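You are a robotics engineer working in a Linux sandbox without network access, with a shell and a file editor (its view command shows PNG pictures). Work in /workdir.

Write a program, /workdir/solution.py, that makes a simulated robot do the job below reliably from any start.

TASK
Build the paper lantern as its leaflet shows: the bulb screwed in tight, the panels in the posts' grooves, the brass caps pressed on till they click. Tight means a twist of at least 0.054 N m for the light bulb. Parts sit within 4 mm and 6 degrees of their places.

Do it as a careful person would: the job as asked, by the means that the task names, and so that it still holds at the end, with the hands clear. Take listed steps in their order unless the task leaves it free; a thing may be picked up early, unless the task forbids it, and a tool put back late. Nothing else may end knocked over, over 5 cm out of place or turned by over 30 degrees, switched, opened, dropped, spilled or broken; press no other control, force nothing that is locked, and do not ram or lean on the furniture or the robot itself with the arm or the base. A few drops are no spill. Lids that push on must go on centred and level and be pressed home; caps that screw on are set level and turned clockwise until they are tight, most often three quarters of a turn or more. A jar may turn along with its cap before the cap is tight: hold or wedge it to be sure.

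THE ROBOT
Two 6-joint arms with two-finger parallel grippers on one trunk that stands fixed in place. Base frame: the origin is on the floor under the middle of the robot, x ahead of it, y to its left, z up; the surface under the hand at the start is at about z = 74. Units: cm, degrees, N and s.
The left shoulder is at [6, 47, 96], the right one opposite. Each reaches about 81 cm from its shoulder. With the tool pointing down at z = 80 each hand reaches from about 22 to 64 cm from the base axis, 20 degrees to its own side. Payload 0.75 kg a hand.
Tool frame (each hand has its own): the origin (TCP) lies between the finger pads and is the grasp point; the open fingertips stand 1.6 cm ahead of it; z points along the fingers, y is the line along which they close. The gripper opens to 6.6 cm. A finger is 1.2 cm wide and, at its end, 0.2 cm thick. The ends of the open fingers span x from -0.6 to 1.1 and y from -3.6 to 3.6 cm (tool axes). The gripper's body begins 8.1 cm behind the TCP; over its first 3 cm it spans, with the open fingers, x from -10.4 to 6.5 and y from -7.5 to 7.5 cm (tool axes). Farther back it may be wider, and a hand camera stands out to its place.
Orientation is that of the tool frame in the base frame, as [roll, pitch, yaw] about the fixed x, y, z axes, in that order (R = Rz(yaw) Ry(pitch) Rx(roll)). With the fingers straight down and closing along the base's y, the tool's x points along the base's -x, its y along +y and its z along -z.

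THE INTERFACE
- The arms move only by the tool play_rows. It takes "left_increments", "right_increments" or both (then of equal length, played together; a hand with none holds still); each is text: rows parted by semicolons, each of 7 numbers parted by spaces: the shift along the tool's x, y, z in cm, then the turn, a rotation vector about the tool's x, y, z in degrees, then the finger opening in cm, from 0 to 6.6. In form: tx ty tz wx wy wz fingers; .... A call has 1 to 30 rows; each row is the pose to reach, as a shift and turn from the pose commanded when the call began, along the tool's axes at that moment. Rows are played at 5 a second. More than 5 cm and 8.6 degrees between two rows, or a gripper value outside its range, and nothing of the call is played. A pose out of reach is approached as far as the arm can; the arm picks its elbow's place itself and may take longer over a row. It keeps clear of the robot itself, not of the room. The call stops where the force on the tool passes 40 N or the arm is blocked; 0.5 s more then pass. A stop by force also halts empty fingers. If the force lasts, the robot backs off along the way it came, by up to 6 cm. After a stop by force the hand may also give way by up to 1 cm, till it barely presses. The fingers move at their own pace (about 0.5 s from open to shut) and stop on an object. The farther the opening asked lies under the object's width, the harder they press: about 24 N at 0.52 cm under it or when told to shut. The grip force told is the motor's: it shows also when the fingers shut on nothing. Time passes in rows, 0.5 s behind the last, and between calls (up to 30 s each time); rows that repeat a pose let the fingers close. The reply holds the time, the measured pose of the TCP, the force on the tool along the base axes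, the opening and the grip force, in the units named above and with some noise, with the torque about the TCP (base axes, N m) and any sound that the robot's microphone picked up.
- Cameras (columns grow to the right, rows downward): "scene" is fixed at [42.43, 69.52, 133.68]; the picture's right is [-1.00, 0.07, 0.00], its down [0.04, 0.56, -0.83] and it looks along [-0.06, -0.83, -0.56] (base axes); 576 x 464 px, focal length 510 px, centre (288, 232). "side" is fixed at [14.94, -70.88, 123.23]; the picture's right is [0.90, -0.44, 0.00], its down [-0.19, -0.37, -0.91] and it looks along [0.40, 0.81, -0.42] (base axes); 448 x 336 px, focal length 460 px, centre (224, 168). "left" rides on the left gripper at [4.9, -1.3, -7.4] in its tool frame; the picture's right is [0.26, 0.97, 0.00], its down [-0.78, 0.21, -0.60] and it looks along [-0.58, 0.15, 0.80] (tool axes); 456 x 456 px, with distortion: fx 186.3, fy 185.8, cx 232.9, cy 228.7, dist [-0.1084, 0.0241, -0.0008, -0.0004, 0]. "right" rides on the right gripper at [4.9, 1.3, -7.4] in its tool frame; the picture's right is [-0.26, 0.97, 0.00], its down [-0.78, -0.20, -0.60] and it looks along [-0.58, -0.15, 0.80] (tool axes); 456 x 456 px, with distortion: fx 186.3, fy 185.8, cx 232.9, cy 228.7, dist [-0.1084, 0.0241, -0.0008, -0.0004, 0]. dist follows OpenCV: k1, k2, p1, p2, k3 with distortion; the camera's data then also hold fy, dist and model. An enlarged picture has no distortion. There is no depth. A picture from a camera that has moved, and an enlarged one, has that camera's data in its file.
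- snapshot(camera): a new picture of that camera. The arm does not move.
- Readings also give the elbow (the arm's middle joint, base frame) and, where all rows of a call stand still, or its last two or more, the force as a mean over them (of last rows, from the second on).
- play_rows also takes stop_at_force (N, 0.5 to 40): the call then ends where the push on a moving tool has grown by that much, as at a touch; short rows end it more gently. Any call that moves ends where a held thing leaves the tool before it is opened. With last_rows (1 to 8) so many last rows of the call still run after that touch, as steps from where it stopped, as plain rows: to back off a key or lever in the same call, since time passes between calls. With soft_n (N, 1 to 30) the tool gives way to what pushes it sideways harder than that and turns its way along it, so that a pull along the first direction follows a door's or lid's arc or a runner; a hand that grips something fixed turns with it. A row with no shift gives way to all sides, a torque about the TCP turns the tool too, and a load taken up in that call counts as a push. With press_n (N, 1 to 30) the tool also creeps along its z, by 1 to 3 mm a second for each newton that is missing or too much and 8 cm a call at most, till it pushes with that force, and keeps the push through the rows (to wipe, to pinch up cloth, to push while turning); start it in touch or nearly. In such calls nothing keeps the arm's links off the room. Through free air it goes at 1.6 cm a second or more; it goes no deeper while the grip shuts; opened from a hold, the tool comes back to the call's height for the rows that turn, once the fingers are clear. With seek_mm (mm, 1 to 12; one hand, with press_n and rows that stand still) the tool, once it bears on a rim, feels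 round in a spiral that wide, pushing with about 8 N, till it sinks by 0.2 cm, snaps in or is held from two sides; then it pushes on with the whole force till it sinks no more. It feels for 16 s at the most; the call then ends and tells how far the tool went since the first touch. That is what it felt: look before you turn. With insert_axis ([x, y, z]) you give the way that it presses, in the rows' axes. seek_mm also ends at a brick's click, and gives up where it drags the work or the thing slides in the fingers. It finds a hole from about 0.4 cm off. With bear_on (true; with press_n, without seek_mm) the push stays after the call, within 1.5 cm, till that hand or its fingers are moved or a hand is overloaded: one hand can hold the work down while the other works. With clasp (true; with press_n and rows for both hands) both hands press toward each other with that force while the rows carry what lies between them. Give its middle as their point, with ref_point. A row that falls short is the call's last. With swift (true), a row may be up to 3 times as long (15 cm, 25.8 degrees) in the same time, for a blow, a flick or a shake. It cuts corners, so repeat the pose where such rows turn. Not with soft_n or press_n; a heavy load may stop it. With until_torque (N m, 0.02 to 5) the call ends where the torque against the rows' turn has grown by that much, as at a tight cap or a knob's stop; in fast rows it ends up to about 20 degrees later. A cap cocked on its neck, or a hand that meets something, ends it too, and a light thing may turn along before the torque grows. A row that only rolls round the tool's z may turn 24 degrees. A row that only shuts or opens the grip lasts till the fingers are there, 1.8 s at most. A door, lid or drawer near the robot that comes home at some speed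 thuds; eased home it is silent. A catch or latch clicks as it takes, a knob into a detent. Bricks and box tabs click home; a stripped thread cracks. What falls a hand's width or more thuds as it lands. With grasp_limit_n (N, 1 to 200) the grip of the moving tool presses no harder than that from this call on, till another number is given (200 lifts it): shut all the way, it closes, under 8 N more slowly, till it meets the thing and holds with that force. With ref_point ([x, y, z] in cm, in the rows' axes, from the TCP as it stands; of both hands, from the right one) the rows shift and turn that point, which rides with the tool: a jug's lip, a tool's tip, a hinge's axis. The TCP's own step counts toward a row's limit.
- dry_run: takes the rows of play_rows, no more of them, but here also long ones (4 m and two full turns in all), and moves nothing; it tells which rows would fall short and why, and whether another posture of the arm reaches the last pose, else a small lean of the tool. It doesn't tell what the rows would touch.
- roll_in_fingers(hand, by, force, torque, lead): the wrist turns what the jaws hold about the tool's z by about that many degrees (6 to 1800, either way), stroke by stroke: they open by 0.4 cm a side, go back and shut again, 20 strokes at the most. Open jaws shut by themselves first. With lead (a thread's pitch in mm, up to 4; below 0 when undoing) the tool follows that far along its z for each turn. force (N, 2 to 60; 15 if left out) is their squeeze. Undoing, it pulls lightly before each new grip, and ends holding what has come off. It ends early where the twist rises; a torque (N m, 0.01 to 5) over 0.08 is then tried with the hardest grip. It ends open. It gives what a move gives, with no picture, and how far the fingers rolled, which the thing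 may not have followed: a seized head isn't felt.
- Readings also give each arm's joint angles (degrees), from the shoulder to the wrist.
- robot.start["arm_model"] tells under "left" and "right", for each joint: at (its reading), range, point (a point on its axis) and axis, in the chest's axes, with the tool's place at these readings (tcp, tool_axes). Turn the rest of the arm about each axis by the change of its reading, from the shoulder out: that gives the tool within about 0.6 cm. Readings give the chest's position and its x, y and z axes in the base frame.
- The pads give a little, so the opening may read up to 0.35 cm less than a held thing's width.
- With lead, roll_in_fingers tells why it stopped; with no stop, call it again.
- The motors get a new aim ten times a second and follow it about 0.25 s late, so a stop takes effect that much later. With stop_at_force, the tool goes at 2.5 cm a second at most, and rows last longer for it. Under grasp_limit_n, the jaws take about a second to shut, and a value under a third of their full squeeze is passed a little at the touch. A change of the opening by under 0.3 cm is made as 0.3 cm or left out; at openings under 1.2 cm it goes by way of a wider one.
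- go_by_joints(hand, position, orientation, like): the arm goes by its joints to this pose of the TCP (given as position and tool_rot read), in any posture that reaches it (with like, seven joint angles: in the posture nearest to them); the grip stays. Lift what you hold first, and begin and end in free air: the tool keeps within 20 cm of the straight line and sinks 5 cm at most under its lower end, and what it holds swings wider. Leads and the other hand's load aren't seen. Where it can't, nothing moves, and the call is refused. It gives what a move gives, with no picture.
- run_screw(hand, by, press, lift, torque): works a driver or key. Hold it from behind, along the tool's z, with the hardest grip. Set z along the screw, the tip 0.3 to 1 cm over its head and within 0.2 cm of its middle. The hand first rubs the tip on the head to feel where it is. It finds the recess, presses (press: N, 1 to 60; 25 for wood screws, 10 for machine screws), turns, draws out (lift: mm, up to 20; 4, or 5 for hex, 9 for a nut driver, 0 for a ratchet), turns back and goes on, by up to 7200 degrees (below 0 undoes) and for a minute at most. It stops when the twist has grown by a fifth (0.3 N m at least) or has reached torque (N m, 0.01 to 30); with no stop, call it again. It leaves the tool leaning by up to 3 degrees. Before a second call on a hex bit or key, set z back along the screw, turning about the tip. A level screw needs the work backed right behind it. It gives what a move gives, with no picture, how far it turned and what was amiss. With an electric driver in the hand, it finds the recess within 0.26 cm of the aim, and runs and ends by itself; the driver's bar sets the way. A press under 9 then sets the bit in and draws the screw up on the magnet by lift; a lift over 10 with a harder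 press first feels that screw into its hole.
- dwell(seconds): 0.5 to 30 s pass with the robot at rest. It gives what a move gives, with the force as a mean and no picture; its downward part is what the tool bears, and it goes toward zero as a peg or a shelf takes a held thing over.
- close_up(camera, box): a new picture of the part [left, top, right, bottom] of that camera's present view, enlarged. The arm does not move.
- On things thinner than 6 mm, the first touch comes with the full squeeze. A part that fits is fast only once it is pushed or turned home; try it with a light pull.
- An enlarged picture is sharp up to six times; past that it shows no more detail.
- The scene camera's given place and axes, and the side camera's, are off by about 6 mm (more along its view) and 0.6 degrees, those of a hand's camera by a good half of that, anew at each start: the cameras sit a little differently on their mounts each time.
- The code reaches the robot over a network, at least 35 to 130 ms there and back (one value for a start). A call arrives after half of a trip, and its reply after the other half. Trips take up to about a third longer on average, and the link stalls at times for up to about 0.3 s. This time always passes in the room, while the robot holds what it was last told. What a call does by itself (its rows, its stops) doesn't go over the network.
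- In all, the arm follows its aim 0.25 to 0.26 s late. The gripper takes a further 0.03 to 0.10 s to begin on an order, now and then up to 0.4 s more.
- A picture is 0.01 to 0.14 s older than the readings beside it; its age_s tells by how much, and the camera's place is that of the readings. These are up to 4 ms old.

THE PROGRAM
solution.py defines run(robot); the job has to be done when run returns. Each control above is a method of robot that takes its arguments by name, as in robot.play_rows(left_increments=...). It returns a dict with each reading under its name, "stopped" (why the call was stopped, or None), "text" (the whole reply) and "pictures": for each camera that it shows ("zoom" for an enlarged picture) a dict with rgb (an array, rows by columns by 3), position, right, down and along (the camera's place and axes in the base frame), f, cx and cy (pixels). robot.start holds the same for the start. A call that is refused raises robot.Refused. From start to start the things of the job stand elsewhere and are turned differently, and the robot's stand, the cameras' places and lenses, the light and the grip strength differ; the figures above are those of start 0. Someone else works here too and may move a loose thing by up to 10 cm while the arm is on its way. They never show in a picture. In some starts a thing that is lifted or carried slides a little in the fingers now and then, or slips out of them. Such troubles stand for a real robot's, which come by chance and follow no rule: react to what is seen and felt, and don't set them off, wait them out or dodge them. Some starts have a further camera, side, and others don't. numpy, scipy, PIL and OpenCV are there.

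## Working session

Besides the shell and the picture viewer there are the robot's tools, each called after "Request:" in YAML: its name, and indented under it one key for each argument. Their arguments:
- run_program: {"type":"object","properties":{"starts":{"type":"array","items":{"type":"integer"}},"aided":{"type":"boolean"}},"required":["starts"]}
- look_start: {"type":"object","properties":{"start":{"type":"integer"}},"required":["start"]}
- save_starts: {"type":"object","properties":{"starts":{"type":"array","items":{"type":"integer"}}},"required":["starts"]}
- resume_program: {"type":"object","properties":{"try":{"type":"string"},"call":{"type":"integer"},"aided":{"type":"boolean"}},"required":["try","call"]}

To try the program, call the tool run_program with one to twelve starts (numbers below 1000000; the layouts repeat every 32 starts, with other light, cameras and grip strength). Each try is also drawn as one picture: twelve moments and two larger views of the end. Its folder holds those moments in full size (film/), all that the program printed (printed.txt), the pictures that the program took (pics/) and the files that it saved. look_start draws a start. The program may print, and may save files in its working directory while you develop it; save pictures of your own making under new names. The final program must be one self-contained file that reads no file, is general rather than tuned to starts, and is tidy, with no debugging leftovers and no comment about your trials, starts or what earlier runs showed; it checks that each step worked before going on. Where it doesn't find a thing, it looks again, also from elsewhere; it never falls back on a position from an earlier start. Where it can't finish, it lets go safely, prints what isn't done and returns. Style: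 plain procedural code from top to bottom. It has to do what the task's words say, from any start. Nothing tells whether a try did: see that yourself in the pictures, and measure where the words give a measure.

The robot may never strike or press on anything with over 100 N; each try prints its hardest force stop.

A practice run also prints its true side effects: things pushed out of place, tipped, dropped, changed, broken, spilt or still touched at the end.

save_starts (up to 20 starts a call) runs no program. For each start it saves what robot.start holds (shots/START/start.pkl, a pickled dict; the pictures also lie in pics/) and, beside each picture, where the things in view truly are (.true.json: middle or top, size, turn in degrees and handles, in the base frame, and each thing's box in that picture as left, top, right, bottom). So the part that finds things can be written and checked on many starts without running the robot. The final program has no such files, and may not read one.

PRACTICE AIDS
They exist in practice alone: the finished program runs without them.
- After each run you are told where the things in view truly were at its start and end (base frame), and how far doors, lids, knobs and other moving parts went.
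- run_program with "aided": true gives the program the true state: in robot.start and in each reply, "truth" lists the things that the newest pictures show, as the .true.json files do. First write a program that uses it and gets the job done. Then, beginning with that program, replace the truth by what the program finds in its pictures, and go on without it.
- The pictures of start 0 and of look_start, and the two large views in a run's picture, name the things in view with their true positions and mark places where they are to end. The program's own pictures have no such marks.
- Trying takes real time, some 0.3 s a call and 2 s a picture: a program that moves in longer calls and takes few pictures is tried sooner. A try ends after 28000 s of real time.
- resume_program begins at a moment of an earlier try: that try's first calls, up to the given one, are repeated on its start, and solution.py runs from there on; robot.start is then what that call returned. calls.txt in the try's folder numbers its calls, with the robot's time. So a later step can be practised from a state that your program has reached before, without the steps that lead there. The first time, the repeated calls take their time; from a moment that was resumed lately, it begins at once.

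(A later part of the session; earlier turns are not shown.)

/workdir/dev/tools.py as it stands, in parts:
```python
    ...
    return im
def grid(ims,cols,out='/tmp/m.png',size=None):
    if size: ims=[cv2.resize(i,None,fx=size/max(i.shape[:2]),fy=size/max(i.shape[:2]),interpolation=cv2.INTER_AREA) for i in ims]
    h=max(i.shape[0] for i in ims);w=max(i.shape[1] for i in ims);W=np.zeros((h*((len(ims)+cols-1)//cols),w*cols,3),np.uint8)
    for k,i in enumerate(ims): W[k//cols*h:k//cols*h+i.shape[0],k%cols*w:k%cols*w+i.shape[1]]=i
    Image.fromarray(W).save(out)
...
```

Request:
run_program:
  starts: [0,1,2,3,4,5,6,7,10,13]

```text
start 0: the program ran to its end; ended at 386 s after 262 calls; force stops 0; side effects: none; picture: runs/024_start0/film.png
truly, at the start (base frame, cm): lantern base middle [49.4, 0.5, 76.4], turned 94.0 degrees; lantern post middle [35.5, 23.3, 82.8], turned -90.0 degrees; lantern post middle [35.5, 18.1, 82.8], turned 90.0 degrees; lantern post middle [35.5, 12.9, 82.8], turned 0.0 degrees; lantern post middle [35.5, 7.7, 82.8], turned -90.0 degrees; paper panel middle [47.3, 20.0, 81.1], turned -90.0 degrees; paper panel middle [51.7, 20.0, 81.1], turned -90.0 degrees; paper panel middle [55.3, 20.0, 81.1], turned -90.0 degrees; paper panel middle [59.7, 20.0, 81.1], turned -90.0 degrees; lantern top frame middle [54.3, -17.5, 76.3], turned -88.0 degrees; light bulb middle [41.3, -21.4, 75.5], turned 72.0 degrees; brass post cap middle [32.6, 1.3, 74.8], turned -7.0 degrees; brass post cap middle [42.9, 22.5, 74.8], turned 21.0 degrees; brass post cap middle [29.8, -8.8, 74.8], turned 36.0 degrees; brass post cap middle [62.2, -6.9, 74.8], turned -163.0 degrees; yellow valve middle [36.6, -29.3, 78.2], turned -90.0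 degrees
truly, at the end (base frame, cm): lantern base middle [49.4, 0.5, 76.4], turned 94.0 degrees; lantern post middle [35.5, 23.3, 82.8], turned -90.0 degrees; lantern post middle [35.5, 18.1, 82.8], turned 90.0 degrees; lantern post middle [35.5, 12.9, 82.8], turned 0.0 degrees; lantern post middle [35.5, 7.7, 82.8], turned -90.0 degrees; paper panel middle [47.3, 20.0, 81.1], turned -90.0 degrees; paper panel middle [51.7, 20.0, 81.1], turned -90.0 degrees; paper panel middle [55.3, 20.0, 81.1], turned -90.0 degrees; paper panel middle [59.7, 20.0, 81.1], turned -90.0 degrees; lantern top frame middle [54.3, -17.5, 76.3], turned -88.0 degrees; light bulb middle [41.3, -21.4, 75.5], turned 72.0 degrees; brass post cap middle [32.6, 1.3, 74.8], turned -7.0 degrees; brass post cap middle [42.9, 22.5, 74.8], turned 21.0 degrees; brass post cap middle [29.8, -8.8, 74.8], turned 36.0 degrees; brass post cap middle [62.2, -6.9, 74.8], turned -163.0 degrees; small knob middle [33.0, -52.5, 75.0], turned 90.0 degrees
Trouble: bulb not found.
Trouble: bulb not found.
Trouble: bulb not found.
Trouble: bulb not found.

start 1: the program ran to its end; ended at 365 s after 448 calls; force stops 0; side effects: none; picture: runs/024_start1/film.png
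truly, at the start (base frame, cm): lantern base middle [54.1, -18.1, 76.4], turned -177.0 degrees; lantern post middle [35.5, 3.3, 82.8], turned -90.0 degrees; lantern post middle [35.5, -1.9, 82.8], turned 90.0 degrees; lantern post middle [35.5, -7.1, 82.8], turned 0.0 degrees; lantern post middle [35.5, -12.3, 82.8], turned -90.0 degrees; paper panel middle [47.3, 0.0, 81.1], turned -90.0 degrees; paper panel middle [51.7, 0.0, 81.1], turned -90.0 degrees; paper panel middle [55.3, 0.0, 81.1], turned -90.0 degrees; paper panel middle [59.7, 0.0, 81.1], turned -90.0 degrees; lantern top frame middle [55.1, -36.8, 76.3], turned -112.0 degrees; light bulb middle [31.8, -36.8, 75.5], turned 71.0 degrees; brass post cap middle [43.0, -27.9, 74.8], turned -53.0 degrees; brass post cap middle [41.8, 6.1, 74.8], turned 105.0 degrees; brass post cap middle [38.3, -30.0, 74.8], turned -10.0 degrees; brass post cap middle [37.3, -18.5, 74.8], turned -93.0 degrees; carousel platter middle [49.5, 21.5, 76.3], turned -90.0 degrees
truly, at the end (base frame, cm): lantern base middle [54.1, -18.1, 76.4], turned -177.0 degrees; lantern post middle [35.5, 3.3, 82.8], turned -90.0 degrees; lantern post middle [35.5, -1.9, 82.8], turned 90.0 degrees; lantern post middle [35.5, -7.1, 82.8], turned 0.0 degrees; lantern post middle [35.5, -12.3, 82.8], turned -90.0 degrees; paper panel middle [47.3, 0.0, 81.1], turned -90.0 degrees; paper panel middle [51.7, 0.0, 81.1], turned -90.0 degrees; paper panel middle [55.3, 0.0, 81.1], turned -90.0 degrees; paper panel middle [59.7, 0.0, 81.1], turned -90.0 degrees; lantern top frame middle [55.1, -36.8, 76.3], turned -112.0 degrees; light bulb middle [31.8, -36.8, 75.5], turned 71.0 degrees; brass post cap middle [43.0, -27.9, 74.8], turned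 -53.0 degrees; brass post cap middle [41.8, 6.1, 74.8], turned 105.0 degrees; brass post cap middle [38.3, -30.0, 74.8], turned -10.0 degrees; brass post cap middle [37.3, -18.5, 74.8], turned -93.0 degrees; carousel platter middle [49.5, 21.5, 76.3], turned -90.0 degrees
Trouble: the left hand does not see the base.
Trouble: the left hand does not see the base.
Trouble: the left hand does not see the base.
Trouble: the left hand does not see the base.
Trouble: the left hand does not see the base.
nt call last):
  File "solution.py", line 2532, in run
    try: f(Proxy(robot))
         ~^^^^^^^^^^^^^^
  File "solution.py", line 2600, in run
    try: survey(cell)
         ~~~~~~^^^^^^
  File "solution.py", line 2325, in survey
    persist(cell, calibrate, hand)
    ~~~~~~~^^^^^^^^^^^^^^^^^^^^^^^
  File "solution.py", line 2573, in persist
    say('=====',step.__name__,*[x if isinstance(x,str) else '' for x in a]);r=_persist(cell,step,*a)
                                                                              ~~~~~~~~^^^^^^^^^^^^^^
  File "solution.py", line 2390, in persist
    raise RuntimeError("a step has failed again and again")
RuntimeError: a step has failed again and again

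start 2: the program ran to its end; ended at 367 s after 181 calls; force stops 0; side effects: none; picture: runs/024_start2/film.png
truly, at the start (base frame, cm): lantern base middle [49.7, 3.8, 76.4], turned 143.0 degrees; lantern post middle [35.5, 23.3, 82.8], turned -90.0 degrees; lantern post middle [35.5, 18.1, 82.8], turned 90.0 degrees; lantern post middle [35.5, 12.9, 82.8], turned 0.0 degrees; lantern post middle [35.5, 7.7, 82.8], turned -90.0 degrees; paper panel middle [47.3, 20.0, 81.1], turned -90.0 degrees; paper panel middle [51.7, 20.0, 81.1], turned -90.0 degrees; paper panel middle [55.3, 20.0, 81.1], turned -90.0 degrees; paper panel middle [59.7, 20.0, 81.1], turned -90.0 degrees; lantern top frame middle [52.0, -16.2, 76.3], turned -97.0 degrees; light bulb middle [39.2, -13.3, 75.5], turned -69.0 degrees; brass post cap middle [31.2, -12.1, 74.8], turned 54.0 degrees; brass post cap middle [40.0, -20.6, 74.8], turned 67.0 degrees; brass post cap middle [62.8, -3.3, 74.8], turned -24.0 degrees; brass post cap middle [30.6, -4.7, 74.8], turned 25.0 degrees; yellow valve middle [36.6, -29.3, 78.2], turned -90.0 degrees
truly, at the end (base frame, cm): lantern base middle [49.7, 3.8, 76.4], turned 143.0 degrees; lantern post middle [35.5, 23.3, 82.8], turned -90.0 degrees; lantern post middle [35.5, 18.1, 82.8], turned 90.0 degrees; lantern post middle [35.5, 12.9, 82.8], turned 0.0 degrees; lantern post middle [35.5, 7.7, 82.8], turned -90.0 degrees; paper panel middle [47.3, 20.0, 81.1], turned -90.0 degrees; paper panel middle [51.7, 20.0, 81.1], turned -90.0 degrees; paper panel middle [55.3, 20.0, 81.1], turned -90.0 degrees; paper panel middle [59.7, 20.0, 81.1], turned -90.0 degrees; lantern top frame middle [52.0, -16.2, 76.3],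 turned -97.0 degrees; light bulb middle [39.2, -13.3, 75.5], turned -69.0 degrees; brass post cap middle [31.2, -12.1, 74.8], turned 54.0 degrees; brass post cap middle [40.0, -20.6, 74.8], turned 67.0 degrees; brass post cap middle [62.8, -3.3, 74.8], turned -24.0 degrees; brass post cap middle [30.6, -4.7, 74.8], turned 25.0 degrees; lantern leaflet middle [80.4, -8.5, 87.3], turned -98.0 degrees
Trouble: cap 4 not found.
Trouble: cap 4 not found.
Trouble: cap 4 not found.
Trouble: cap 4 not found.
Trouble: cap 4 not found.
k (most recent call last):
  File "solution.py", line 2532, in run
    try: f(Proxy(robot))
         ~^^^^^^^^^^^^^^
  File "solution.py", line 2600, in run
    try: survey(cell)
         ~~~~~~^^^^^^
  File "solution.py", line 2331, in survey
    persist(cell, find, KIT)
    ~~~~~~~^^^^^^^^^^^^^^^^^
  File "solution.py", line 2573, in persist
    say('=====',step.__name__,*[x if isinstance(x,str) else '' for x in a]);r=_persist(cell,step,*a)
                                                                              ~~~~~~~~^^^^^^^^^^^^^^
  File "solution.py", line 2390, in persist
    raise RuntimeError("a step has failed again and again")
RuntimeError: a step has failed again and again

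start 3: the program ran to its end; ended at 360 s after 185 calls; force stops 0; side effects: none; picture: runs/024_start3/film.png
truly, at the start (base frame, cm): lantern base middle [53.0, -2.2, 76.4], turned 19.0 degrees; lantern post middle [30.5, 18.3, 82.8], turned -90.0 degrees; lantern post middle [30.5, 13.1, 82.8], turned 90.0 degrees; lantern post middle [30.5, 7.9, 82.8], turned 0.0 degrees; lantern post middle [30.5, 2.7, 82.8], turned -90.0 degrees; paper panel middle [42.3, 15.0, 81.1], turned -90.0 degrees; paper panel middle [46.7, 15.0, 81.1], turned -90.0 degrees; paper panel middle [50.3, 15.0, 81.1], turned -90.0 degrees; paper panel middle [54.7, 15.0, 81.1], turned -90.0 degrees; lantern top frame middle [53.3, -20.4, 76.3], turned -96.0 degrees; light bulb middle [39.3, 2.0, 75.5], turned 54.0 degrees; brass post cap middle [41.7, -17.3, 74.8], turned 153.0 degrees; brass post cap middle [36.2, -12.8, 74.8], turned -29.0 degrees; brass post cap middle [40.9, -9.5, 74.8], turned 121.0 degrees; brass post cap middle [39.1, -27.0, 74.8], turned 0.0 degrees; yellow valve middle [31.6, -34.3, 78.2], turned -90.0 degrees
truly, at the end (base frame, cm): lantern base middle [53.0, -2.2, 76.4], turned 19.0 degrees; lantern post middle [30.5, 18.3, 82.8], turned -90.0 degrees; lantern post middle [30.5, 13.1, 82.8], turned 90.0 degrees; lantern post middle [30.5, 7.9, 82.8], turned 0.0 degrees; lantern post middle [30.5, 2.7, 82.8], turned -90.0 degrees; paper panel middle [42.3, 15.0, 81.1], turned -90.0 degrees; paper panel middle [46.7, 15.0, 81.1], turned -90.0 degrees; paper panel middle [50.3, 15.0, 81.1], turned -90.0 degrees; paper panel middle [54.7, 15.0, 81.1], turned -90.0 degrees; lantern top frame middle [53.3, -20.4, 76.3], turned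 -96.0 degrees; light bulb middle [39.3, 2.0, 75.5], turned 54.0 degrees; brass post cap middle [41.7, -17.3, 74.8], turned 153.0 degrees; brass post cap middle [36.2, -12.8, 74.8], turned -29.0 degrees; brass post cap middle [40.9, -9.5, 74.8], turned 121.0 degrees; brass post cap middle [39.1, -27.0, 74.8], turned 0.0 degrees; yellow valve middle [31.6, -34.3, 78.2], turned -90.0 degrees
Trouble: cap 4 not found.
Trouble: cap 4 not found.
Trouble: cap 4 not found.
Trouble: cap 4 not found.
Trouble: cap 4 not found.
k (most recent call last):
  File "solution.py", line 2532, in run
    try: f(Proxy(robot))
         ~^^^^^^^^^^^^^^
  File "solution.py", line 2600, in run
    try: survey(cell)
         ~~~~~~^^^^^^
  File "solution.py", line 2331, in survey
    persist(cell, find, KIT)
    ~~~~~~~^^^^^^^^^^^^^^^^^
  File "solution.py", line 2573, in persist
    say('=====',step.__name__,*[x if isinstance(x,str) else '' for x in a]);r=_persist(cell,step,*a)
                                                                              ~~~~~~~~^^^^^^^^^^^^^^
  File "solution.py", line 2390, in persist
    raise RuntimeError("a step has failed again and again")
RuntimeError: a step has failed again and again

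start 4: the program ran to its end; ended at 155 s after 77 calls; force stops 0; side effects: none; picture: runs/024_start4/film.png
truly, at the start (base frame, cm): lantern base middle [47.7, 3.8, 76.4], turned -102.0 degrees; lantern post middle [35.5, 23.3, 82.8], turned -90.0 degrees; lantern post middle [35.5, 18.1, 82.8], turned 90.0 degrees; lantern post middle [35.5, 12.9, 82.8], turned 0.0 degrees; lantern post middle [35.5, 7.7, 82.8], turned -90.0 degrees; paper panel middle [47.3, 20.0, 81.1], turned -90.0 degrees; paper panel middle [51.7, 20.0, 81.1], turned -90.0 degrees; paper panel middle [55.3, 20.0, 81.1], turned -90.0 degrees; paper panel middle [59.7, 20.0, 81.1], turned -90.0 degrees; lantern top frame middle [48.7, -15.7, 76.3], turned -4.0 degrees; light bulb middle [60.3, 6.6, 75.5], turned -100.0 degrees; brass post cap middle [42.1, 23.9, 74.8], turned 54.0 degrees; brass post cap middle [32.2, -0.8, 74.8], turned 5.0 degrees; brass post cap middle [30.7, 3.2, 74.8], turned 84.0 degrees; brass post cap middle [34.1, -11.6, 74.8], turned 112.0 degrees; yellow valve middle [36.6, -29.3, 78.2], turned -90.0 degrees
truly, at the end (base frame, cm): lantern base middle [47.7, 3.8, 76.4], turned -102.0 degrees; lantern post middle [35.5, 23.3, 82.8], turned -90.0 degrees; lantern post middle [35.5, 18.1, 82.8], turned 90.0 degrees; lantern post middle [35.5, 12.9, 82.8], turned 0.0 degrees; lantern post middle [35.5, 7.7, 82.8], turned -90.0 degrees; paper panel middle [47.3, 20.0, 81.1], turned -90.0 degrees; paper panel middle [51.7, 20.0, 81.1], turned -90.0 degrees; paper panel middle [55.3, 20.0, 81.1], turned -90.0 degrees; paper panel middle [59.7, 20.0, 81.1], turned -90.0 degrees; lantern top frame middle [48.7, -15.7, 76.3], turned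 -4.0 degrees; light bulb middle [60.3, 6.6, 75.5], turned -100.0 degrees; brass post cap middle [42.1, 23.9, 74.8], turned 54.0 degrees; brass post cap middle [32.2, -0.8, 74.8], turned 5.0 degrees; brass post cap middle [30.7, 3.2, 74.8], turned 84.0 degrees; brass post cap middle [34.1, -11.6, 74.8], turned 112.0 degrees; lantern leaflet middle [79.9, 9.8, 87.3], turned -81.0 degrees

start 5: the program ran to its end; ended at 314 s after 301 calls; force stops 0; side effects: none; picture: runs/024_start5/film.png
truly, at the start (base frame, cm): lantern base middle [47.5, 8.6, 76.4], turned 99.0 degrees; lantern post middle [35.5, 28.3, 82.8], turned -90.0 degrees; lantern post middle [35.5, 23.1, 82.8], turned 90.0 degrees; lantern post middle [35.5, 17.9, 82.8], turned 0.0 degrees; lantern post middle [35.5, 12.7, 82.8], turned -90.0 degrees; paper panel middle [47.3, 25.0, 81.1], turned -90.0 degrees; paper panel middle [51.7, 25.0, 81.1], turned -90.0 degrees; paper panel middle [55.3, 25.0, 81.1], turned -90.0 degrees; paper panel middle [59.7, 25.0, 81.1], turned -90.0 degrees; lantern top frame middle [50.4, -13.2, 76.3], turned -177.0 degrees; light bulb middle [61.4, -4.5, 75.5], turned -105.0 degrees; brass post cap middle [67.2, 8.1, 74.8], turned 142.0 degrees; brass post cap middle [33.9, -4.3, 74.8], turned 4.0 degrees; brass post cap middle [29.9, 25.1, 74.8], turned 36.0 degrees; brass post cap middle [43.3, 20.2, 74.8], turned 136.0 degrees; yellow valve middle [36.6, -24.3, 78.2], turned -90.0 degrees
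truly, at the end (base frame, cm): lantern base middle [47.5, 8.6, 76.4], turned 99.0 degrees; lantern post middle [35.5, 28.3, 82.8], turned -90.0 degrees; lantern post middle [35.5, 23.1, 82.8], turned 90.0 degrees; lantern post middle [35.5, 17.9, 82.8], turned 0.0 degrees; lantern post middle [35.5, 12.7, 82.8], turned -90.0 degrees; paper panel middle [47.3, 25.0, 81.1], turned -90.0 degrees; paper panel middle [51.7, 25.0, 81.1], turned -90.0 degrees; paper panel middle [55.3, 25.0, 81.1], turned -90.0 degrees; paper panel middle [59.7, 25.0, 81.1], turned -90.0 degrees; lantern top frame middle [50.4, -13.2, 76.3], turned -177.0 degrees; light bulb middle [61.4, -4.5, 75.5], turned -105.0 degrees; brass post cap middle [67.2, 8.1, 74.8], turned 142.0 degrees; brass post cap middle [33.9, -4.3, 74.8], turned 4.0 degrees; brass post cap middle [29.9, 25.1, 74.8], turned 36.0 degrees; brass post cap middle [43.3, 20.2, 74.8], turned 136.0 degrees; lantern leaflet middle [81.3, 6.7, 87.3], turned -88.0 degrees
Trouble: the left hand does not see the base.
Trouble: the left hand does not see the base.
Trouble: the left hand does not see the base.
Trouble: the left hand does not see the base.
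Trouble: the left hand does not see the base.
nt call last):
  File "solution.py", line 2532, in run
    try: f(Proxy(robot))
         ~^^^^^^^^^^^^^^
  File "solution.py", line 2600, in run
    try: survey(cell)
         ~~~~~~^^^^^^
  File "solution.py", line 2325, in survey
    persist(cell, calibrate, hand)
    ~~~~~~~^^^^^^^^^^^^^^^^^^^^^^^
  File "solution.py", line 2573, in persist
    say('=====',step.__name__,*[x if isinstance(x,str) else '' for x in a]);r=_persist(cell,step,*a)
                                                                              ~~~~~~~~^^^^^^^^^^^^^^
  File "solution.py", line 2390, in persist
    raise RuntimeError("a step has failed again and again")
RuntimeError: a step has failed again and again

start 6: the program ran to its end; ended at 375 s after 195 calls; force stops 0; side effects: none; picture: runs/024_start6/film.png
truly, at the start (base frame, cm): lantern base middle [49.7, 3.4, 76.4], turned 61.0 degrees; lantern post middle [35.5, 23.3, 82.8], turned -90.0 degrees; lantern post middle [35.5, 18.1, 82.8], turned 90.0 degrees; lantern post middle [35.5, 12.9, 82.8], turned 0.0 degrees; lantern post middle [35.5, 7.7, 82.8], turned -90.0 degrees; paper panel middle [47.3, 20.0, 81.1], turned -90.0 degrees; paper panel middle [51.7, 20.0, 81.1], turned -90.0 degrees; paper panel middle [55.3, 20.0, 81.1], turned -90.0 degrees; paper panel middle [59.7, 20.0, 81.1], turned -90.0 degrees; lantern top frame middle [53.3, -14.9, 76.3], turned -90.0 degrees; light bulb middle [35.5, -14.0, 75.5], turned -178.0 degrees; brass post cap middle [42.8, -20.8, 74.8], turned -126.0 degrees; brass post cap middle [28.7, 7.7, 74.8], turned -66.0 degrees; brass post cap middle [63.8, -7.2, 74.8], turned 177.0 degrees; brass post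 cap middle [34.2, -6.2, 74.8], turned 75.0 degrees; carousel column middle [33.5, 63.0, 77.6], turned 90.0 degrees
truly, at the end (base frame, cm): lantern base middle [49.7, 3.4, 76.4], turned 61.0 degrees; lantern post middle [35.5, 23.3, 82.8], turned -90.0 degrees; lantern post middle [35.5, 18.1, 82.8], turned 90.0 degrees; lantern post middle [35.5, 12.9, 82.8], turned 0.0 degrees; lantern post middle [35.5, 7.7, 82.8], turned -90.0 degrees; paper panel middle [47.3, 20.0, 81.1], turned -90.0 degrees; paper panel middle [51.7, 20.0, 81.1], turned -90.0 degrees; paper panel middle [55.3, 20.0, 81.1], turned -90.0 degrees; paper panel middle [59.7, 20.0, 81.1], turned -90.0 degrees; lantern top frame middle [53.3, -14.9, 76.3], turned -90.0 degrees; light bulb middle [35.5, -14.0, 75.5], turned -178.0 degrees; brass post cap middle [42.8, -20.8, 74.8], turned -126.0 degrees; brass post cap middle [28.7, 7.7, 74.8], turned -66.0 degrees; brass post cap middle [63.8, -7.2, 74.8], turned 177.0 degrees; brass post cap middle [34.2, -6.2, 74.8], turned 75.0 degrees; white valve middle [42.2, -29.3, 78.2], turned -90.0 degrees
Trouble: cap 4 not found.
Trouble: cap 4 not found.
Trouble: cap 4 not found.
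Trouble: cap 4 not found.
Trouble: cap 4 not found.
k (most recent call last):
  File "solution.py", line 2532, in run
    try: f(Proxy(robot))
         ~^^^^^^^^^^^^^^
  File "solution.py", line 2600, in run
    try: survey(cell)
         ~~~~~~^^^^^^
  File "solution.py", line 2331, in survey
    persist(cell, find, KIT)
    ~~~~~~~^^^^^^^^^^^^^^^^^
  File "solution.py", line 2573, in persist
    say('=====',step.__name__,*[x if isinstance(x,str) else '' for x in a]);r=_persist(cell,step,*a)
                                                                              ~~~~~~~~^^^^^^^^^^^^^^
  File "solution.py", line 2390, in persist
    raise RuntimeError("a step has failed again and again")
RuntimeError: a step has failed again and again

start 7: the program ran to its end; ended at 202 s after 101 calls; force stops 0; side effects: none; picture: runs/024_start7/film.png
truly, at the start (base frame, cm): lantern base middle [53.5, -0.7, 76.4], turned -102.0 degrees; lantern post middle [30.5, 18.3, 82.8], turned -90.0 degrees; lantern post middle [30.5, 13.1, 82.8], turned 90.0 degrees; lantern post middle [30.5, 7.9, 82.8], turned 0.0 degrees; lantern post middle [30.5, 2.7, 82.8], turned -90.0 degrees; paper panel middle [42.3, 15.0, 81.1], turned -90.0 degrees; paper panel middle [46.7, 15.0, 81.1], turned -90.0 degrees; paper panel middle [50.3, 15.0, 81.1], turned -90.0 degrees; paper panel middle [54.7, 15.0, 81.1], turned -90.0 degrees; lantern top frame middle [53.0, -18.8, 76.3], turned 165.0 degrees; light bulb middle [38.1, -6.9, 75.5], turned -29.0 degrees; brass post cap middle [26.0, -10.4, 74.8], turned -139.0 degrees; brass post cap middle [39.4, -21.5, 74.8], turned -105.0 degrees; brass post cap middle [54.7, -31.2, 74.8], turned 137.0 degrees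; brass post cap middle [36.8, -27.0, 74.8], turned -16.0 degrees; yellow valve middle [31.6, -34.2, 78.2], turned -90.0 degrees
truly, at the end (base frame, cm): lantern base middle [53.5, -0.7, 76.4], turned -102.0 degrees; lantern post middle [30.5, 18.3, 82.8], turned -90.0 degrees; lantern post middle [30.5, 13.1, 82.8], turned 90.0 degrees; lantern post middle [30.5, 7.9, 82.8], turned 0.0 degrees; lantern post middle [30.5, 2.7, 82.8], turned -90.0 degrees; paper panel middle [42.3, 15.0, 81.1], turned -90.0 degrees; paper panel middle [46.7, 15.0, 81.1], turned -90.0 degrees; paper panel middle [50.3, 15.0, 81.1], turned -90.0 degrees; paper panel middle [54.7, 15.0, 81.1], turned -90.0 degrees; lantern top frame middle [53.0, -18.8, 76.3], turned 165.0 degrees; light bulb middle [38.1, -6.9, 75.5], turned -29.0 degrees; brass post cap middle [26.0, -10.4, 74.8], turned -139.0 degrees; brass post cap middle [39.4, -21.5, 74.8], turned -105.0 degrees; brass post cap middle [54.7, -31.2, 74.8], turned 137.0 degrees; brass post cap middle [36.8, -27.0, 74.8], turned -16.0 degrees; blue valve middle [48.4, -34.2, 78.2], turned -90.0 degrees
Trouble: cap 4 not found.

start 10: the program ran to its end; ended at 424 s after 227 calls; force stops 0; side effects: none; picture: runs/024_start10/film.png
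truly, at the start (base frame, cm): lantern base middle [47.3, 0.6, 76.4], turned -175.0 degrees; lantern post middle [30.5, 18.3, 82.8], turned -90.0 degrees; lantern post middle [30.5, 13.1, 82.8], turned 90.0 degrees; lantern post middle [30.5, 7.9, 82.8], turned 0.0 degrees; lantern post middle [30.5, 2.7, 82.8], turned -90.0 degrees; paper panel middle [42.3, 15.0, 81.1], turned -90.0 degrees; paper panel middle [46.7, 15.0, 81.1], turned -90.0 degrees; paper panel middle [50.3, 15.0, 81.1], turned -90.0 degrees; paper panel middle [54.7, 15.0, 81.1], turned -90.0 degrees; lantern top frame middle [47.6, -21.9, 76.3], turned -19.0 degrees; light bulb middle [31.4, -8.0, 75.5], turned -84.0 degrees; brass post cap middle [30.0, 26.5, 74.8], turned -31.0 degrees; brass post cap middle [35.3, 5.5, 74.8], turned -87.0 degrees; brass post cap middle [37.6, -10.4, 74.8], turned 99.0 degrees; brass post cap middle [53.8, -10.2, 74.8], turned -179.0 degrees; yellow valve middle [31.6, -34.3, 78.2], turned -90.0 degrees
truly, at the end (base frame, cm): lantern base middle [47.3, 0.6, 76.4], turned -175.0 degrees; lantern post middle [30.5, 18.3, 82.8], turned -90.0 degrees; lantern post middle [30.5, 13.1, 82.8], turned 90.0 degrees; lantern post middle [30.5, 7.9, 82.8], turned 0.0 degrees; lantern post middle [30.5, 2.7, 82.8], turned -90.0 degrees; paper panel middle [42.3, 15.0, 81.1], turned -90.0 degrees; paper panel middle [46.7, 15.0, 81.1], turned -90.0 degrees; paper panel middle [50.3, 15.0, 81.1], turned -90.0 degrees; paper panel middle [54.7, 15.0, 81.1], turned -90.0 degrees; lantern top frame middle [47.6, -21.9, 76.3], turned -19.0 degrees; light bulb middle [31.4, -8.0, 75.5], turned -84.0 degrees; brass post cap middle [30.0, 26.5, 74.8], turned -31.0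 degrees; brass post cap middle [35.3, 5.5, 74.8], turned -87.0 degrees; brass post cap middle [37.6, -10.4, 74.8], turned 99.0 degrees; brass post cap middle [53.8, -10.2, 74.8], turned -179.0 degrees; white valve middle [37.2, -34.3, 78.2], turned -90.0 degrees
Trouble: bulb and cap 4 not found.
Trouble: bulb and cap 4 not found.
Trouble: cap 4 not found.
Trouble: cap 4 not found.
Trouble: cap 4 not found.
k (most recent call last):
  File "solution.py", line 2532, in run
    try: f(Proxy(robot))
         ~^^^^^^^^^^^^^^
  File "solution.py", line 2600, in run
    try: survey(cell)
         ~~~~~~^^^^^^
  File "solution.py", line 2331, in survey
    persist(cell, find, KIT)
    ~~~~~~~^^^^^^^^^^^^^^^^^
  File "solution.py", line 2573, in persist
    say('=====',step.__name__,*[x if isinstance(x,str) else '' for x in a]);r=_persist(cell,step,*a)
                                                                              ~~~~~~~~^^^^^^^^^^^^^^
  File "solution.py", line 2390, in persist
    raise RuntimeError("a step has failed again and again")
RuntimeError: a step has failed again and again

start 13: the program ran to its end; ended at 271 s after 130 calls; force stops 0; side effects: none; picture: runs/024_start13/film.png
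truly, at the start (base frame, cm): lantern base middle [50.0, -0.4, 76.4], turned 179.0 degrees; lantern post middle [35.5, 23.3, 82.8], turned -90.0 degrees; lantern post middle [35.5, 18.1, 82.8], turned 90.0 degrees; lantern post middle [35.5, 12.9, 82.8], turned 0.0 degrees; lantern post middle [35.5, 7.7, 82.8], turned -90.0 degrees; paper panel middle [47.3, 20.0, 81.1], turned -90.0 degrees; paper panel middle [51.7, 20.0, 81.1], turned -90.0 degrees; paper panel middle [55.3, 20.0, 81.1], turned -90.0 degrees; paper panel middle [59.7, 20.0, 81.1], turned -90.0 degrees; lantern top frame middle [53.1, -17.3, 76.3], turned 9.0 degrees; light bulb middle [29.3, -25.6, 75.5], turned -150.0 degrees; brass post cap middle [30.6, 0.2, 74.8], turned 121.0 degrees; brass post cap middle [37.6, 1.0, 74.8], turned 24.0 degrees; brass post cap middle [28.3, 15.4, 74.8], turned 30.0 degrees; brass post cap middle [62.3, -5.6, 74.8], turned 78.0 degrees; carousel platter middle [49.5, 41.5, 76.3], turned -90.0 degrees
truly, at the end (base frame, cm): lantern base middle [50.0, -0.4, 76.4], turned 179.0 degrees; lantern post middle [35.5, 23.3, 82.8], turned -90.0 degrees; lantern post middle [35.5, 18.1, 82.8], turned 90.0 degrees; lantern post middle [35.5, 12.9, 82.8], turned 0.0 degrees; lantern post middle [35.5, 7.7, 82.8], turned -90.0 degrees; paper panel middle [47.3, 20.0, 81.1], turned -90.0 degrees; paper panel middle [51.7, 20.0, 81.1], turned -90.0 degrees; paper panel middle [55.3, 20.0, 81.1], turned -90.0 degrees; paper panel middle [59.7, 20.0, 81.1], turned -90.0 degrees; lantern top frame middle [53.1, -17.3, 76.3], turned 9.0 degrees; light bulb middle [29.3, -25.6, 75.5], turned -150.0 degrees; brass post cap middle [30.6, 0.2, 74.8], turned 121.0 degrees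; brass post cap middle [37.6, 1.0, 74.8], turned 24.0 degrees; brass post cap middle [28.3, 15.4, 74.8], turned 30.0 degrees; brass post cap middle [62.3, -5.6, 74.8], turned 78.0 degrees; receiver chassis middle [47.5, -56.0, 78.3], turned -90.0 degrees
Trouble: cap 4 not found.
Trouble: cap 4 not found.
```

```bash
cd /workdir; for s in 0 2 3 4 6 7 10 13; do grep -h -E "COMPARE|END" runs/024_start$s/log.txt | cut -c1-260; done; grep -v "   see " runs/024_start1/log.txt | head -24 | cut -c1-200; sed -n 1,60p runs/024_start5/log.txt | cut -c1-170 | grep -v -E "post|panel"
```

```text
[262 386s] COMPARE layout 0 base 0.2/-0 bulb 25.2/-159<<< frame 0.4/0 post1 0.1/1 post2 0.1/1 post3 0.0/-1 post4 0.1/0 panel1 0.1/-0 panel2 0.1/-0 panel3 0.2/0 panel4 0.2/-0 cap1 0.1/0 cap2 0.3/-1 cap3 0.1/-1 cap4 0.3/-7
[262 386s] END real 527s cpu 59s
[181 367s] COMPARE layout 2 base 0.4/0 bulb 0.7/4 frame 0.6/-0 post1 0.4/1 post2 0.4/0 post3 0.4/-0 post4 0.4/0 panel1 0.4/-0 panel2 0.3/-0 panel3 0.3/-0 panel4 0.3/-0 cap1 0.6/-0 cap2 0.6/-1 cap3 8.6/149<<< cap 4 MISSING
[181 367s] END real 471s cpu 42s
[185 360s] COMPARE layout 3 base 0.2/-0 bulb 0.3/0 frame 0.3/-0 post1 0.2/0 post2 0.2/2 post3 0.2/1 post4 0.2/-0 panel1 0.1/0 panel2 0.1/0 panel3 0.1/0 panel4 0.1/0 cap1 0.3/-1 cap2 0.3/-1 cap3 0.3/0 cap 4 MISSING
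[185 360s] END real 466s cpu 42s
[77 154s] COMPARE layout 4 base 0.3/0 bulb 0.6/1 frame 0.3/0 post1 0.3/1 post2 0.4/1 post3 0.8/-0 post4 0.5/1 panel1 0.5/0 panel2 0.5/0 panel3 0.5/0 panel4 0.5/0 cap1 0.3/0 cap2 0.5/-0 cap3 0.2/0 cap4 18.5/-21<<<
[77 154s] END real 228s cpu 32s
[195 375s] COMPARE layout 6 base 0.6/-1 bulb 0.6/-0 frame 0.7/-0 post1 0.5/1 post2 0.5/-1 post3 0.5/0 post4 0.5/-0 panel1 0.6/0 panel2 0.6/0 panel3 0.6/0 panel4 0.7/0 cap1 0.6/-0 cap2 0.5/-0 cap3 0.7/-1 cap 4 MISSING
[195 375s] END real 482s cpu 44s
[101 201s] COMPARE layout 7 base 0.5/0 bulb 0.8/-2 frame 0.5/0 post1 0.6/-1 post2 0.6/0 post3 0.6/1 post4 0.6/-0 panel1 0.5/-0 panel2 0.5/-0 panel3 0.4/-0 panel4 0.4/-0 cap1 0.6/-1 cap2 0.6/-0 cap3 0.6/2 cap4 9.1/-44<<<
[101 201s] END real 274s cpu 33s
[227 423s] COMPARE layout 10 base 0.2/-0 bulb 0.3/-1 frame 0.4/-0 post1 0.2/2 post2 0.1/0 post3 0.0/1 post4 0.1/1 panel1 0.2/0 panel2 0.2/0 panel3 0.2/0 panel4 0.2/0 cap1 0.2/-1 cap2 0.3/0 cap3 0.2/1 cap 4 MISSING
[227 423s] END real 546s cpu 53s
[130 270s] COMPARE layout 13 base 0.3/-0 bulb 0.2/0 frame 0.4/-0 post1 0.2/2 post2 0.2/2 post3 0.2/2 post4 0.2/1 panel1 0.2/0 panel2 0.2/0 panel3 0.2/0 panel4 0.3/0 cap1 0.2/-0 cap2 0.2/-2 cap3 0.4/1 cap4 28.0/-147<<<
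[130 270s] END real 367s cpu 36s
[4 8s] ===== find 
[6 8s]   -> examine scene camera racks [34.5 -0.5] True [35.14 -4.14 73.99] yaw -0.7 tilt 0.1
[7 8s]   -> examine scene camera base [ 53.5 -18. ] False 
[8 8s]   -> examine scene camera base [ 52.  -25.5] False 
[9 8s]   -> examine scene camera base [37.5 26.5] False 
[11 8s]   -> examine side camera base [ 55. -19.] True [ 54.45 -17.79  74.  ] yaw 3.0 tilt 0.0
[15 8s] ===== calibrate left
[21 26s]   -> note_grooves post 1 [0.   0.39]
[21 26s]   -> note_grooves post 2 [ 0.4  -0.68]
[21 26s]   -> note_grooves post 3 read yaw -92
[23 33s]   -> note_grooves post 1 [ 1.   -0.61]
[23 33s]   -> note_grooves post 2 [-0.6   0.32]
[25 36s]   -> note_grooves post 1 read yaw -92
[25 36s]   -> note_grooves post 2 read yaw 88
[33 50s]   -> note_grooves post 4 read yaw -90
[114 109s] !! Trouble: the left hand does not see the base.
[198 166s] !! Trouble: the left hand does not see the base.
[282 234s] !! Trouble: the left hand does not see the base.
[366 298s] !! Trouble: the left hand does not see the base.
[448 363s] !! Trouble: the left hand does not see the base.
[448 363s] COMPARE layout 1 base 1.4/1<<< bulb MISSING frame MISSING post1 2.2/-2<<< post2 2.8/88<<< post3 2.2/178<<< post4 1.8/-1<<< panel1 2.2/-1<<< panel2 2.3/1<<< panel3 2.3/1<<< panel4 2.2/1<<< c
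[448 363s] Traceback (most recent call last):
  File "solution.py", line 2532, in run
    try: f(Proxy(robot))
[4 7s] ===== find 
[6 7s]   -> examine scene camera racks [34.5 19.5] True [35.52 20.91 74.  ] yaw 0.3 tilt 0.0
[7 7s]    see 7 scene base q0.66 n561 s17  [-0.74 -0.17 -0.48] [ 0.1 -0.  -0.9]
[7 7s]    see 7 scene base q0.23 n550 s13 REJECTED [-1.43  0.28 -0.01] [-0.  -0.3  0.2]
[7 7s]    see 7 scene base q0.21 n720 s7 REJECTED [-0.87 -0.45  0.04] [ 0.1 -0.2 -3. ]
[7 7s]   -> examine scene camera base [47.5 10. ] True [47.47  8.96 73.99] yaw 9.2 tilt 0.1
[8 7s]    see 8 scene base q0.70 n652 s1  [ 0.02  0.04 -0.03] [-0. -0. -0.]
[10 7s]    see 10 side base q0.69 n136 s1  [-0.14 -0.43 -0.34] [-0.1  0.4 -0.5]
[11 7s] ===== calibrate left
[13 14s]    see 13 scene base q0.69 n682 s2  [-0.01  0.03 -0.03] [-0. -0.  0.]
[24 33s]    see 24 left base q0.05 n375 s1 REJECTED [-0.15  0.04 -0.16] [ 0.1  0.2 -0.2]
[25 33s]    see 25 scene base q0.70 n674 s1  [ 0.01  0.02 -0.02] [ 0. -0.  0.]
[27 39s]    see 27 scene base q0.71 n710 s0  [ 0.01  0.01 -0.01] [ 0. -0.  0.]
[28 39s]    see 28 left base q0.14 n427 s20 REJECTED [-1.28 -1.62  0.25] [-1.   1.9 -1.3]
[29 39s]    see 29 scene base q0.72 n720 s0  [ 0.    0.01 -0.01] [ 0. -0.  0.]
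```

```bash
cd /workdir && for s in 0 2 3 4 6 7 10 13; do echo "== $s"; grep -h "examine" runs/024_start$s/log.txt | grep -E "cap|bulb" | sed -E 's/^\[([0-9]+) [0-9]+s\] +-> examine /\1 /; s/ camera//; s/ tilt.*//; s/ +/ /g; s/ 74\.[0-9]*//' | awk '{printf "%s; ", $0}' | cut -c1-1100; echo; done
```

```text
== 0
69 scene bulb [ 66.96 -25.49] False ; 70 scene bulb [ 67.97 -17.49] False ; 72 scene cap 1 [29.49 -9.41] True [28.72 -9.74] yaw 36.5; 73 scene cap 2 [62.49 -6.98] True [63.66 -6.78] yaw -163.9; 74 scene cap 3 [43.06 22.56] True [41.77 22.06] yaw 20.4; 75 scene cap 4 [32.01 1.58] False ; 76 scene cap 4 [30.49 -7.41] False ; 78 side bulb [ 66.45 -28.49] False ; 79 side bulb [28.01 2.09] False ; 80 side bulb [27.55 21.09] False ; 81 side cap 4 [32.51 1.08] True [31.26 1.29] yaw -13.6; 84 left bulb [29.57 30.59] False ; 85 left bulb [37.07 30.57] False ; 90 right bulb [ 66.95 -26.99] False ; 93 right bulb [41.03 12.06] False ; 94 right bulb [31.52 5.58] False ; 95 right bulb [40.51 2.56] False ; 100 left bulb [ 66.97 -16.99] False ; 103 left bulb [37.56 27.07] False ; 106 right bulb [ 66.45 -26.99] False ; 107 right bulb [ 67.48 -15.49] False ; 112 right bulb [ 66.95 -26.99] False ; 114 scene bulb [ 66.94 -25.48] False ; 115 scene bulb [ 67.96 -17.48] False ; 117 side bulb [47.05 30.06] False ; 118 side bulb [28.49 2.1 ] False ; 119 side bulb [ 65.94 -27.48] False ; 122 left bulb [ 65.44

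== 2
64 scene bulb [ 39.11 -14.62] True [ 40.2 -17.03] yaw 114.7; 66 scene cap 1 [ 30.62 -12.59] True [ 29.92 -13.52] yaw 53.9; 68 side cap 2 [29.13 -6.59] True [28.86 -5.56] yaw 24.5; 69 side cap 3 [24.13 -6.57] True [23.55 -6.93] yaw 174.5; 136 right cap 4 [25.64 2.39] False ; 

== 3
64 scene bulb [39.4 1.43] False ; 66 scene cap 1 [ 35.9 -13.07] True [ 34.81 -12.35] yaw -29.5; 67 scene cap 2 [ 41.4 -17.57] True [ 42.83 -18.19] yaw 152.0; 69 side bulb [39.4 0.93] True [41.24 4.67] yaw -125.6; 70 side cap 3 [ 40.9 -11.57] True [ 41.52 -10.95] yaw 121.3; 71 side cap 4 [ 19.9 -16.06] False ; 130 right cap 4 [19.89 3.92] False ; 

== 4
66 scene cap 1 [30.36 2.82] True [30.32 2.08] yaw 84.3; 67 scene cap 2 [41.75 24.37] True [41.05 23.24] yaw 53.9; 68 scene cap 3 [ 33.94 -11.67] True [ 34.49 -12.66] yaw 112.2; 69 scene cap 4 [30.35 4.82] False ; 71 side bulb [27.86 2.8 ] False ; 72 side bulb [38.33 9.36] False ; 73 side bulb [ 37.45 -15.15] False ; 76 left bulb [61.84 7.98] True [59.47 3.55 ] yaw 80.9; 77 left cap 4 [ 24.51 -26.71] True [ 25.93 -29.55] yaw 90.8; 

== 6
67 scene bulb [ 38.17 -13.84] False ; 68 scene bulb [28.43 30.22] False ; 69 scene bulb [28.39 24.22] False ; 71 scene cap 1 [34.21 -7.32] True [34.07 -8.04] yaw 74.7; 72 scene cap 2 [28.8 7.71] True [28.43 8.57] yaw -66.3; 73 scene cap 3 [64.7 -8. ] True [65.55 -7.82] yaw 175.6; 75 side bulb [ 37.17 -13.84] True [ 32.12 -14.64] yaw 1.6; 90 left cap 4 [ 25.08 -28.76] False ; 106 left cap 4 [ 26.1 -30.3] False ; 107 left cap 4 [ 26.12 -27.3 ] False ; 120 left cap 4 [ 26.71 -10.8 ] False ; 129 left cap 4 [ 26.11 -28.8 ] False ; 130 left cap 4 [ 25.1 -30.79] False ; 131 left cap 4 [ 26.12 -26.8 ] False ; 181 left cap 4 [ 25.6 -29.29] False ; 182 left cap 4 [ 25.62 -27.29] False ; 189 left cap 4 [ 25.68 -16.79] False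 ; 

== 7
66 scene bulb [56.07 22.43] False ; 67 scene bulb [62.08 25.4 ] False ; 69 scene cap 1 [ 38.9 -21.51] True [ 39.15 -20.41] yaw -105.7; 70 scene cap 2 [ 54.36 -31.57] True [ 55.19 -32.53] yaw 137.0; 71 scene cap 3 [ 24.94 -11.46] True [26.41 -9.62] yaw -137.1; 73 side cap 4 [19.47 -3.94] False ; 74 side cap 4 [ 19.43 -13.94] False ; 75 side cap 4 [ 19.41 -18.44] False ; 78 right bulb [34.97 -3.49] True [40.67 -9.32] yaw 148.9; 101 side cap 4 [19.43 -3.47] True [20.36 -4.66] yaw 177.1; 

== 10
67 scene bulb [24.06 19.38] False ; 68 scene bulb [23.07 25.38] False ; 69 scene bulb [34.57 23.35] False ; 71 scene cap 1 [35.52 5.35] True [35.29 6.62] yaw -87.7; 72 scene cap 2 [ 37.98 -11.66] True [ 37.88 -12.01] yaw 99.1; 73 scene cap 3 [30.07 24.86] True [28.8 27.02] yaw -30.0; 76 right bulb [33. -4.14] False ; 77 right bulb [24.51 1.37] False ; 78 right bulb [25.53 6.87] False ; 79 right cap 4 [20. -3.61] False ; 84 right bulb [26.07 24.87] False ; 85 right bulb [24.05 18.88] False ; 92 right bulb [33.56 20.85] False ; 93 right bulb [40.06 21.34] False ; 94 right bulb [34.54 14.35] False ; 99 left bulb [24.07 25.38] False ; 103 right bulb [52.56 20.81] False ; 104 right bulb [35.07 23.85] False ; 105 right bulb [38.05 14.84] False ; 109 scene bulb [23.56 25.4 ] False ; 110 scene bulb [27.55 19.89] False ; 111 scene bulb [35.06 23.37] False ; 114 right bulb [32.49 -2.13] False ; 115 right bulb [23. -0.1] False ; 116 right bulb [ 23.45 -16.6 ] False ; 121 right bulb [37.01 6.86] False ; 122 right bulb [31.99 -3.63] False ; 123 right bulb [23.99 -2.1 ] False ; 128 right bulb [23.

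== 13
68 scene bulb [ 30.24 -25.45] True [ 26.34 -27.47] yaw 30.2; 70 scene cap 1 [37.67 1.07] True [36.6 0.49] yaw 23.6; 71 scene cap 2 [30.67 1.06] True [31.48 -0.93] yaw 119.5; 73 side cap 3 [62.19 -6.36] True [62.41 -6.92] yaw 78.6; 82 right cap 4 [24.66 7.04] False ; 83 right cap 4 [24.66 4.54] False ; 130 right cap 4 [ 36.31 -26.42] True [ 37.04 -27.07] yaw -0.1; 
```

```bash
cd /workdir && cat > /tmp/mm.py <<'E'
import sys,numpy as np,cv2
from PIL import Image
cols,size=int(sys.argv[1]),int(sys.argv[2]);ims=[]
for a in sys.argv[3:]:
    r,s,n=a.split(':');im=np.array(Image.open(f'/workdir/runs/{r}_start{s}/views/{int(n):04d}.jpg'));k=size/max(im.shape[:2]);im=cv2.resize(im,None,fx=k,fy=k,interpolation=cv2.INTER_AREA);cv2.putText(im,s+':'+n,(3,14),0,.5,(255,255,0),1);ims.append(im)
W=np.zeros((size*((len(ims)+cols-1)//cols),size*cols,3),np.uint8)
for k,i in enumerate(ims): W[k//cols*size:k//cols*size+i.shape[0],k%cols*size:k%cols*size+i.shape[1]]=i
Image.fromarray(W).save('/tmp/m.png')
E
cp /tmp/mm.py dev/mm.py; python3 dev/mm.py 4 320 024:2:69 024:4:77 024:7:101 024:13:130 024:0:75 024:3:64 024:6:67 024:1:7 024:4:69 024:10:76 024:1:6 024:0:69
```

```text
(no output)
```

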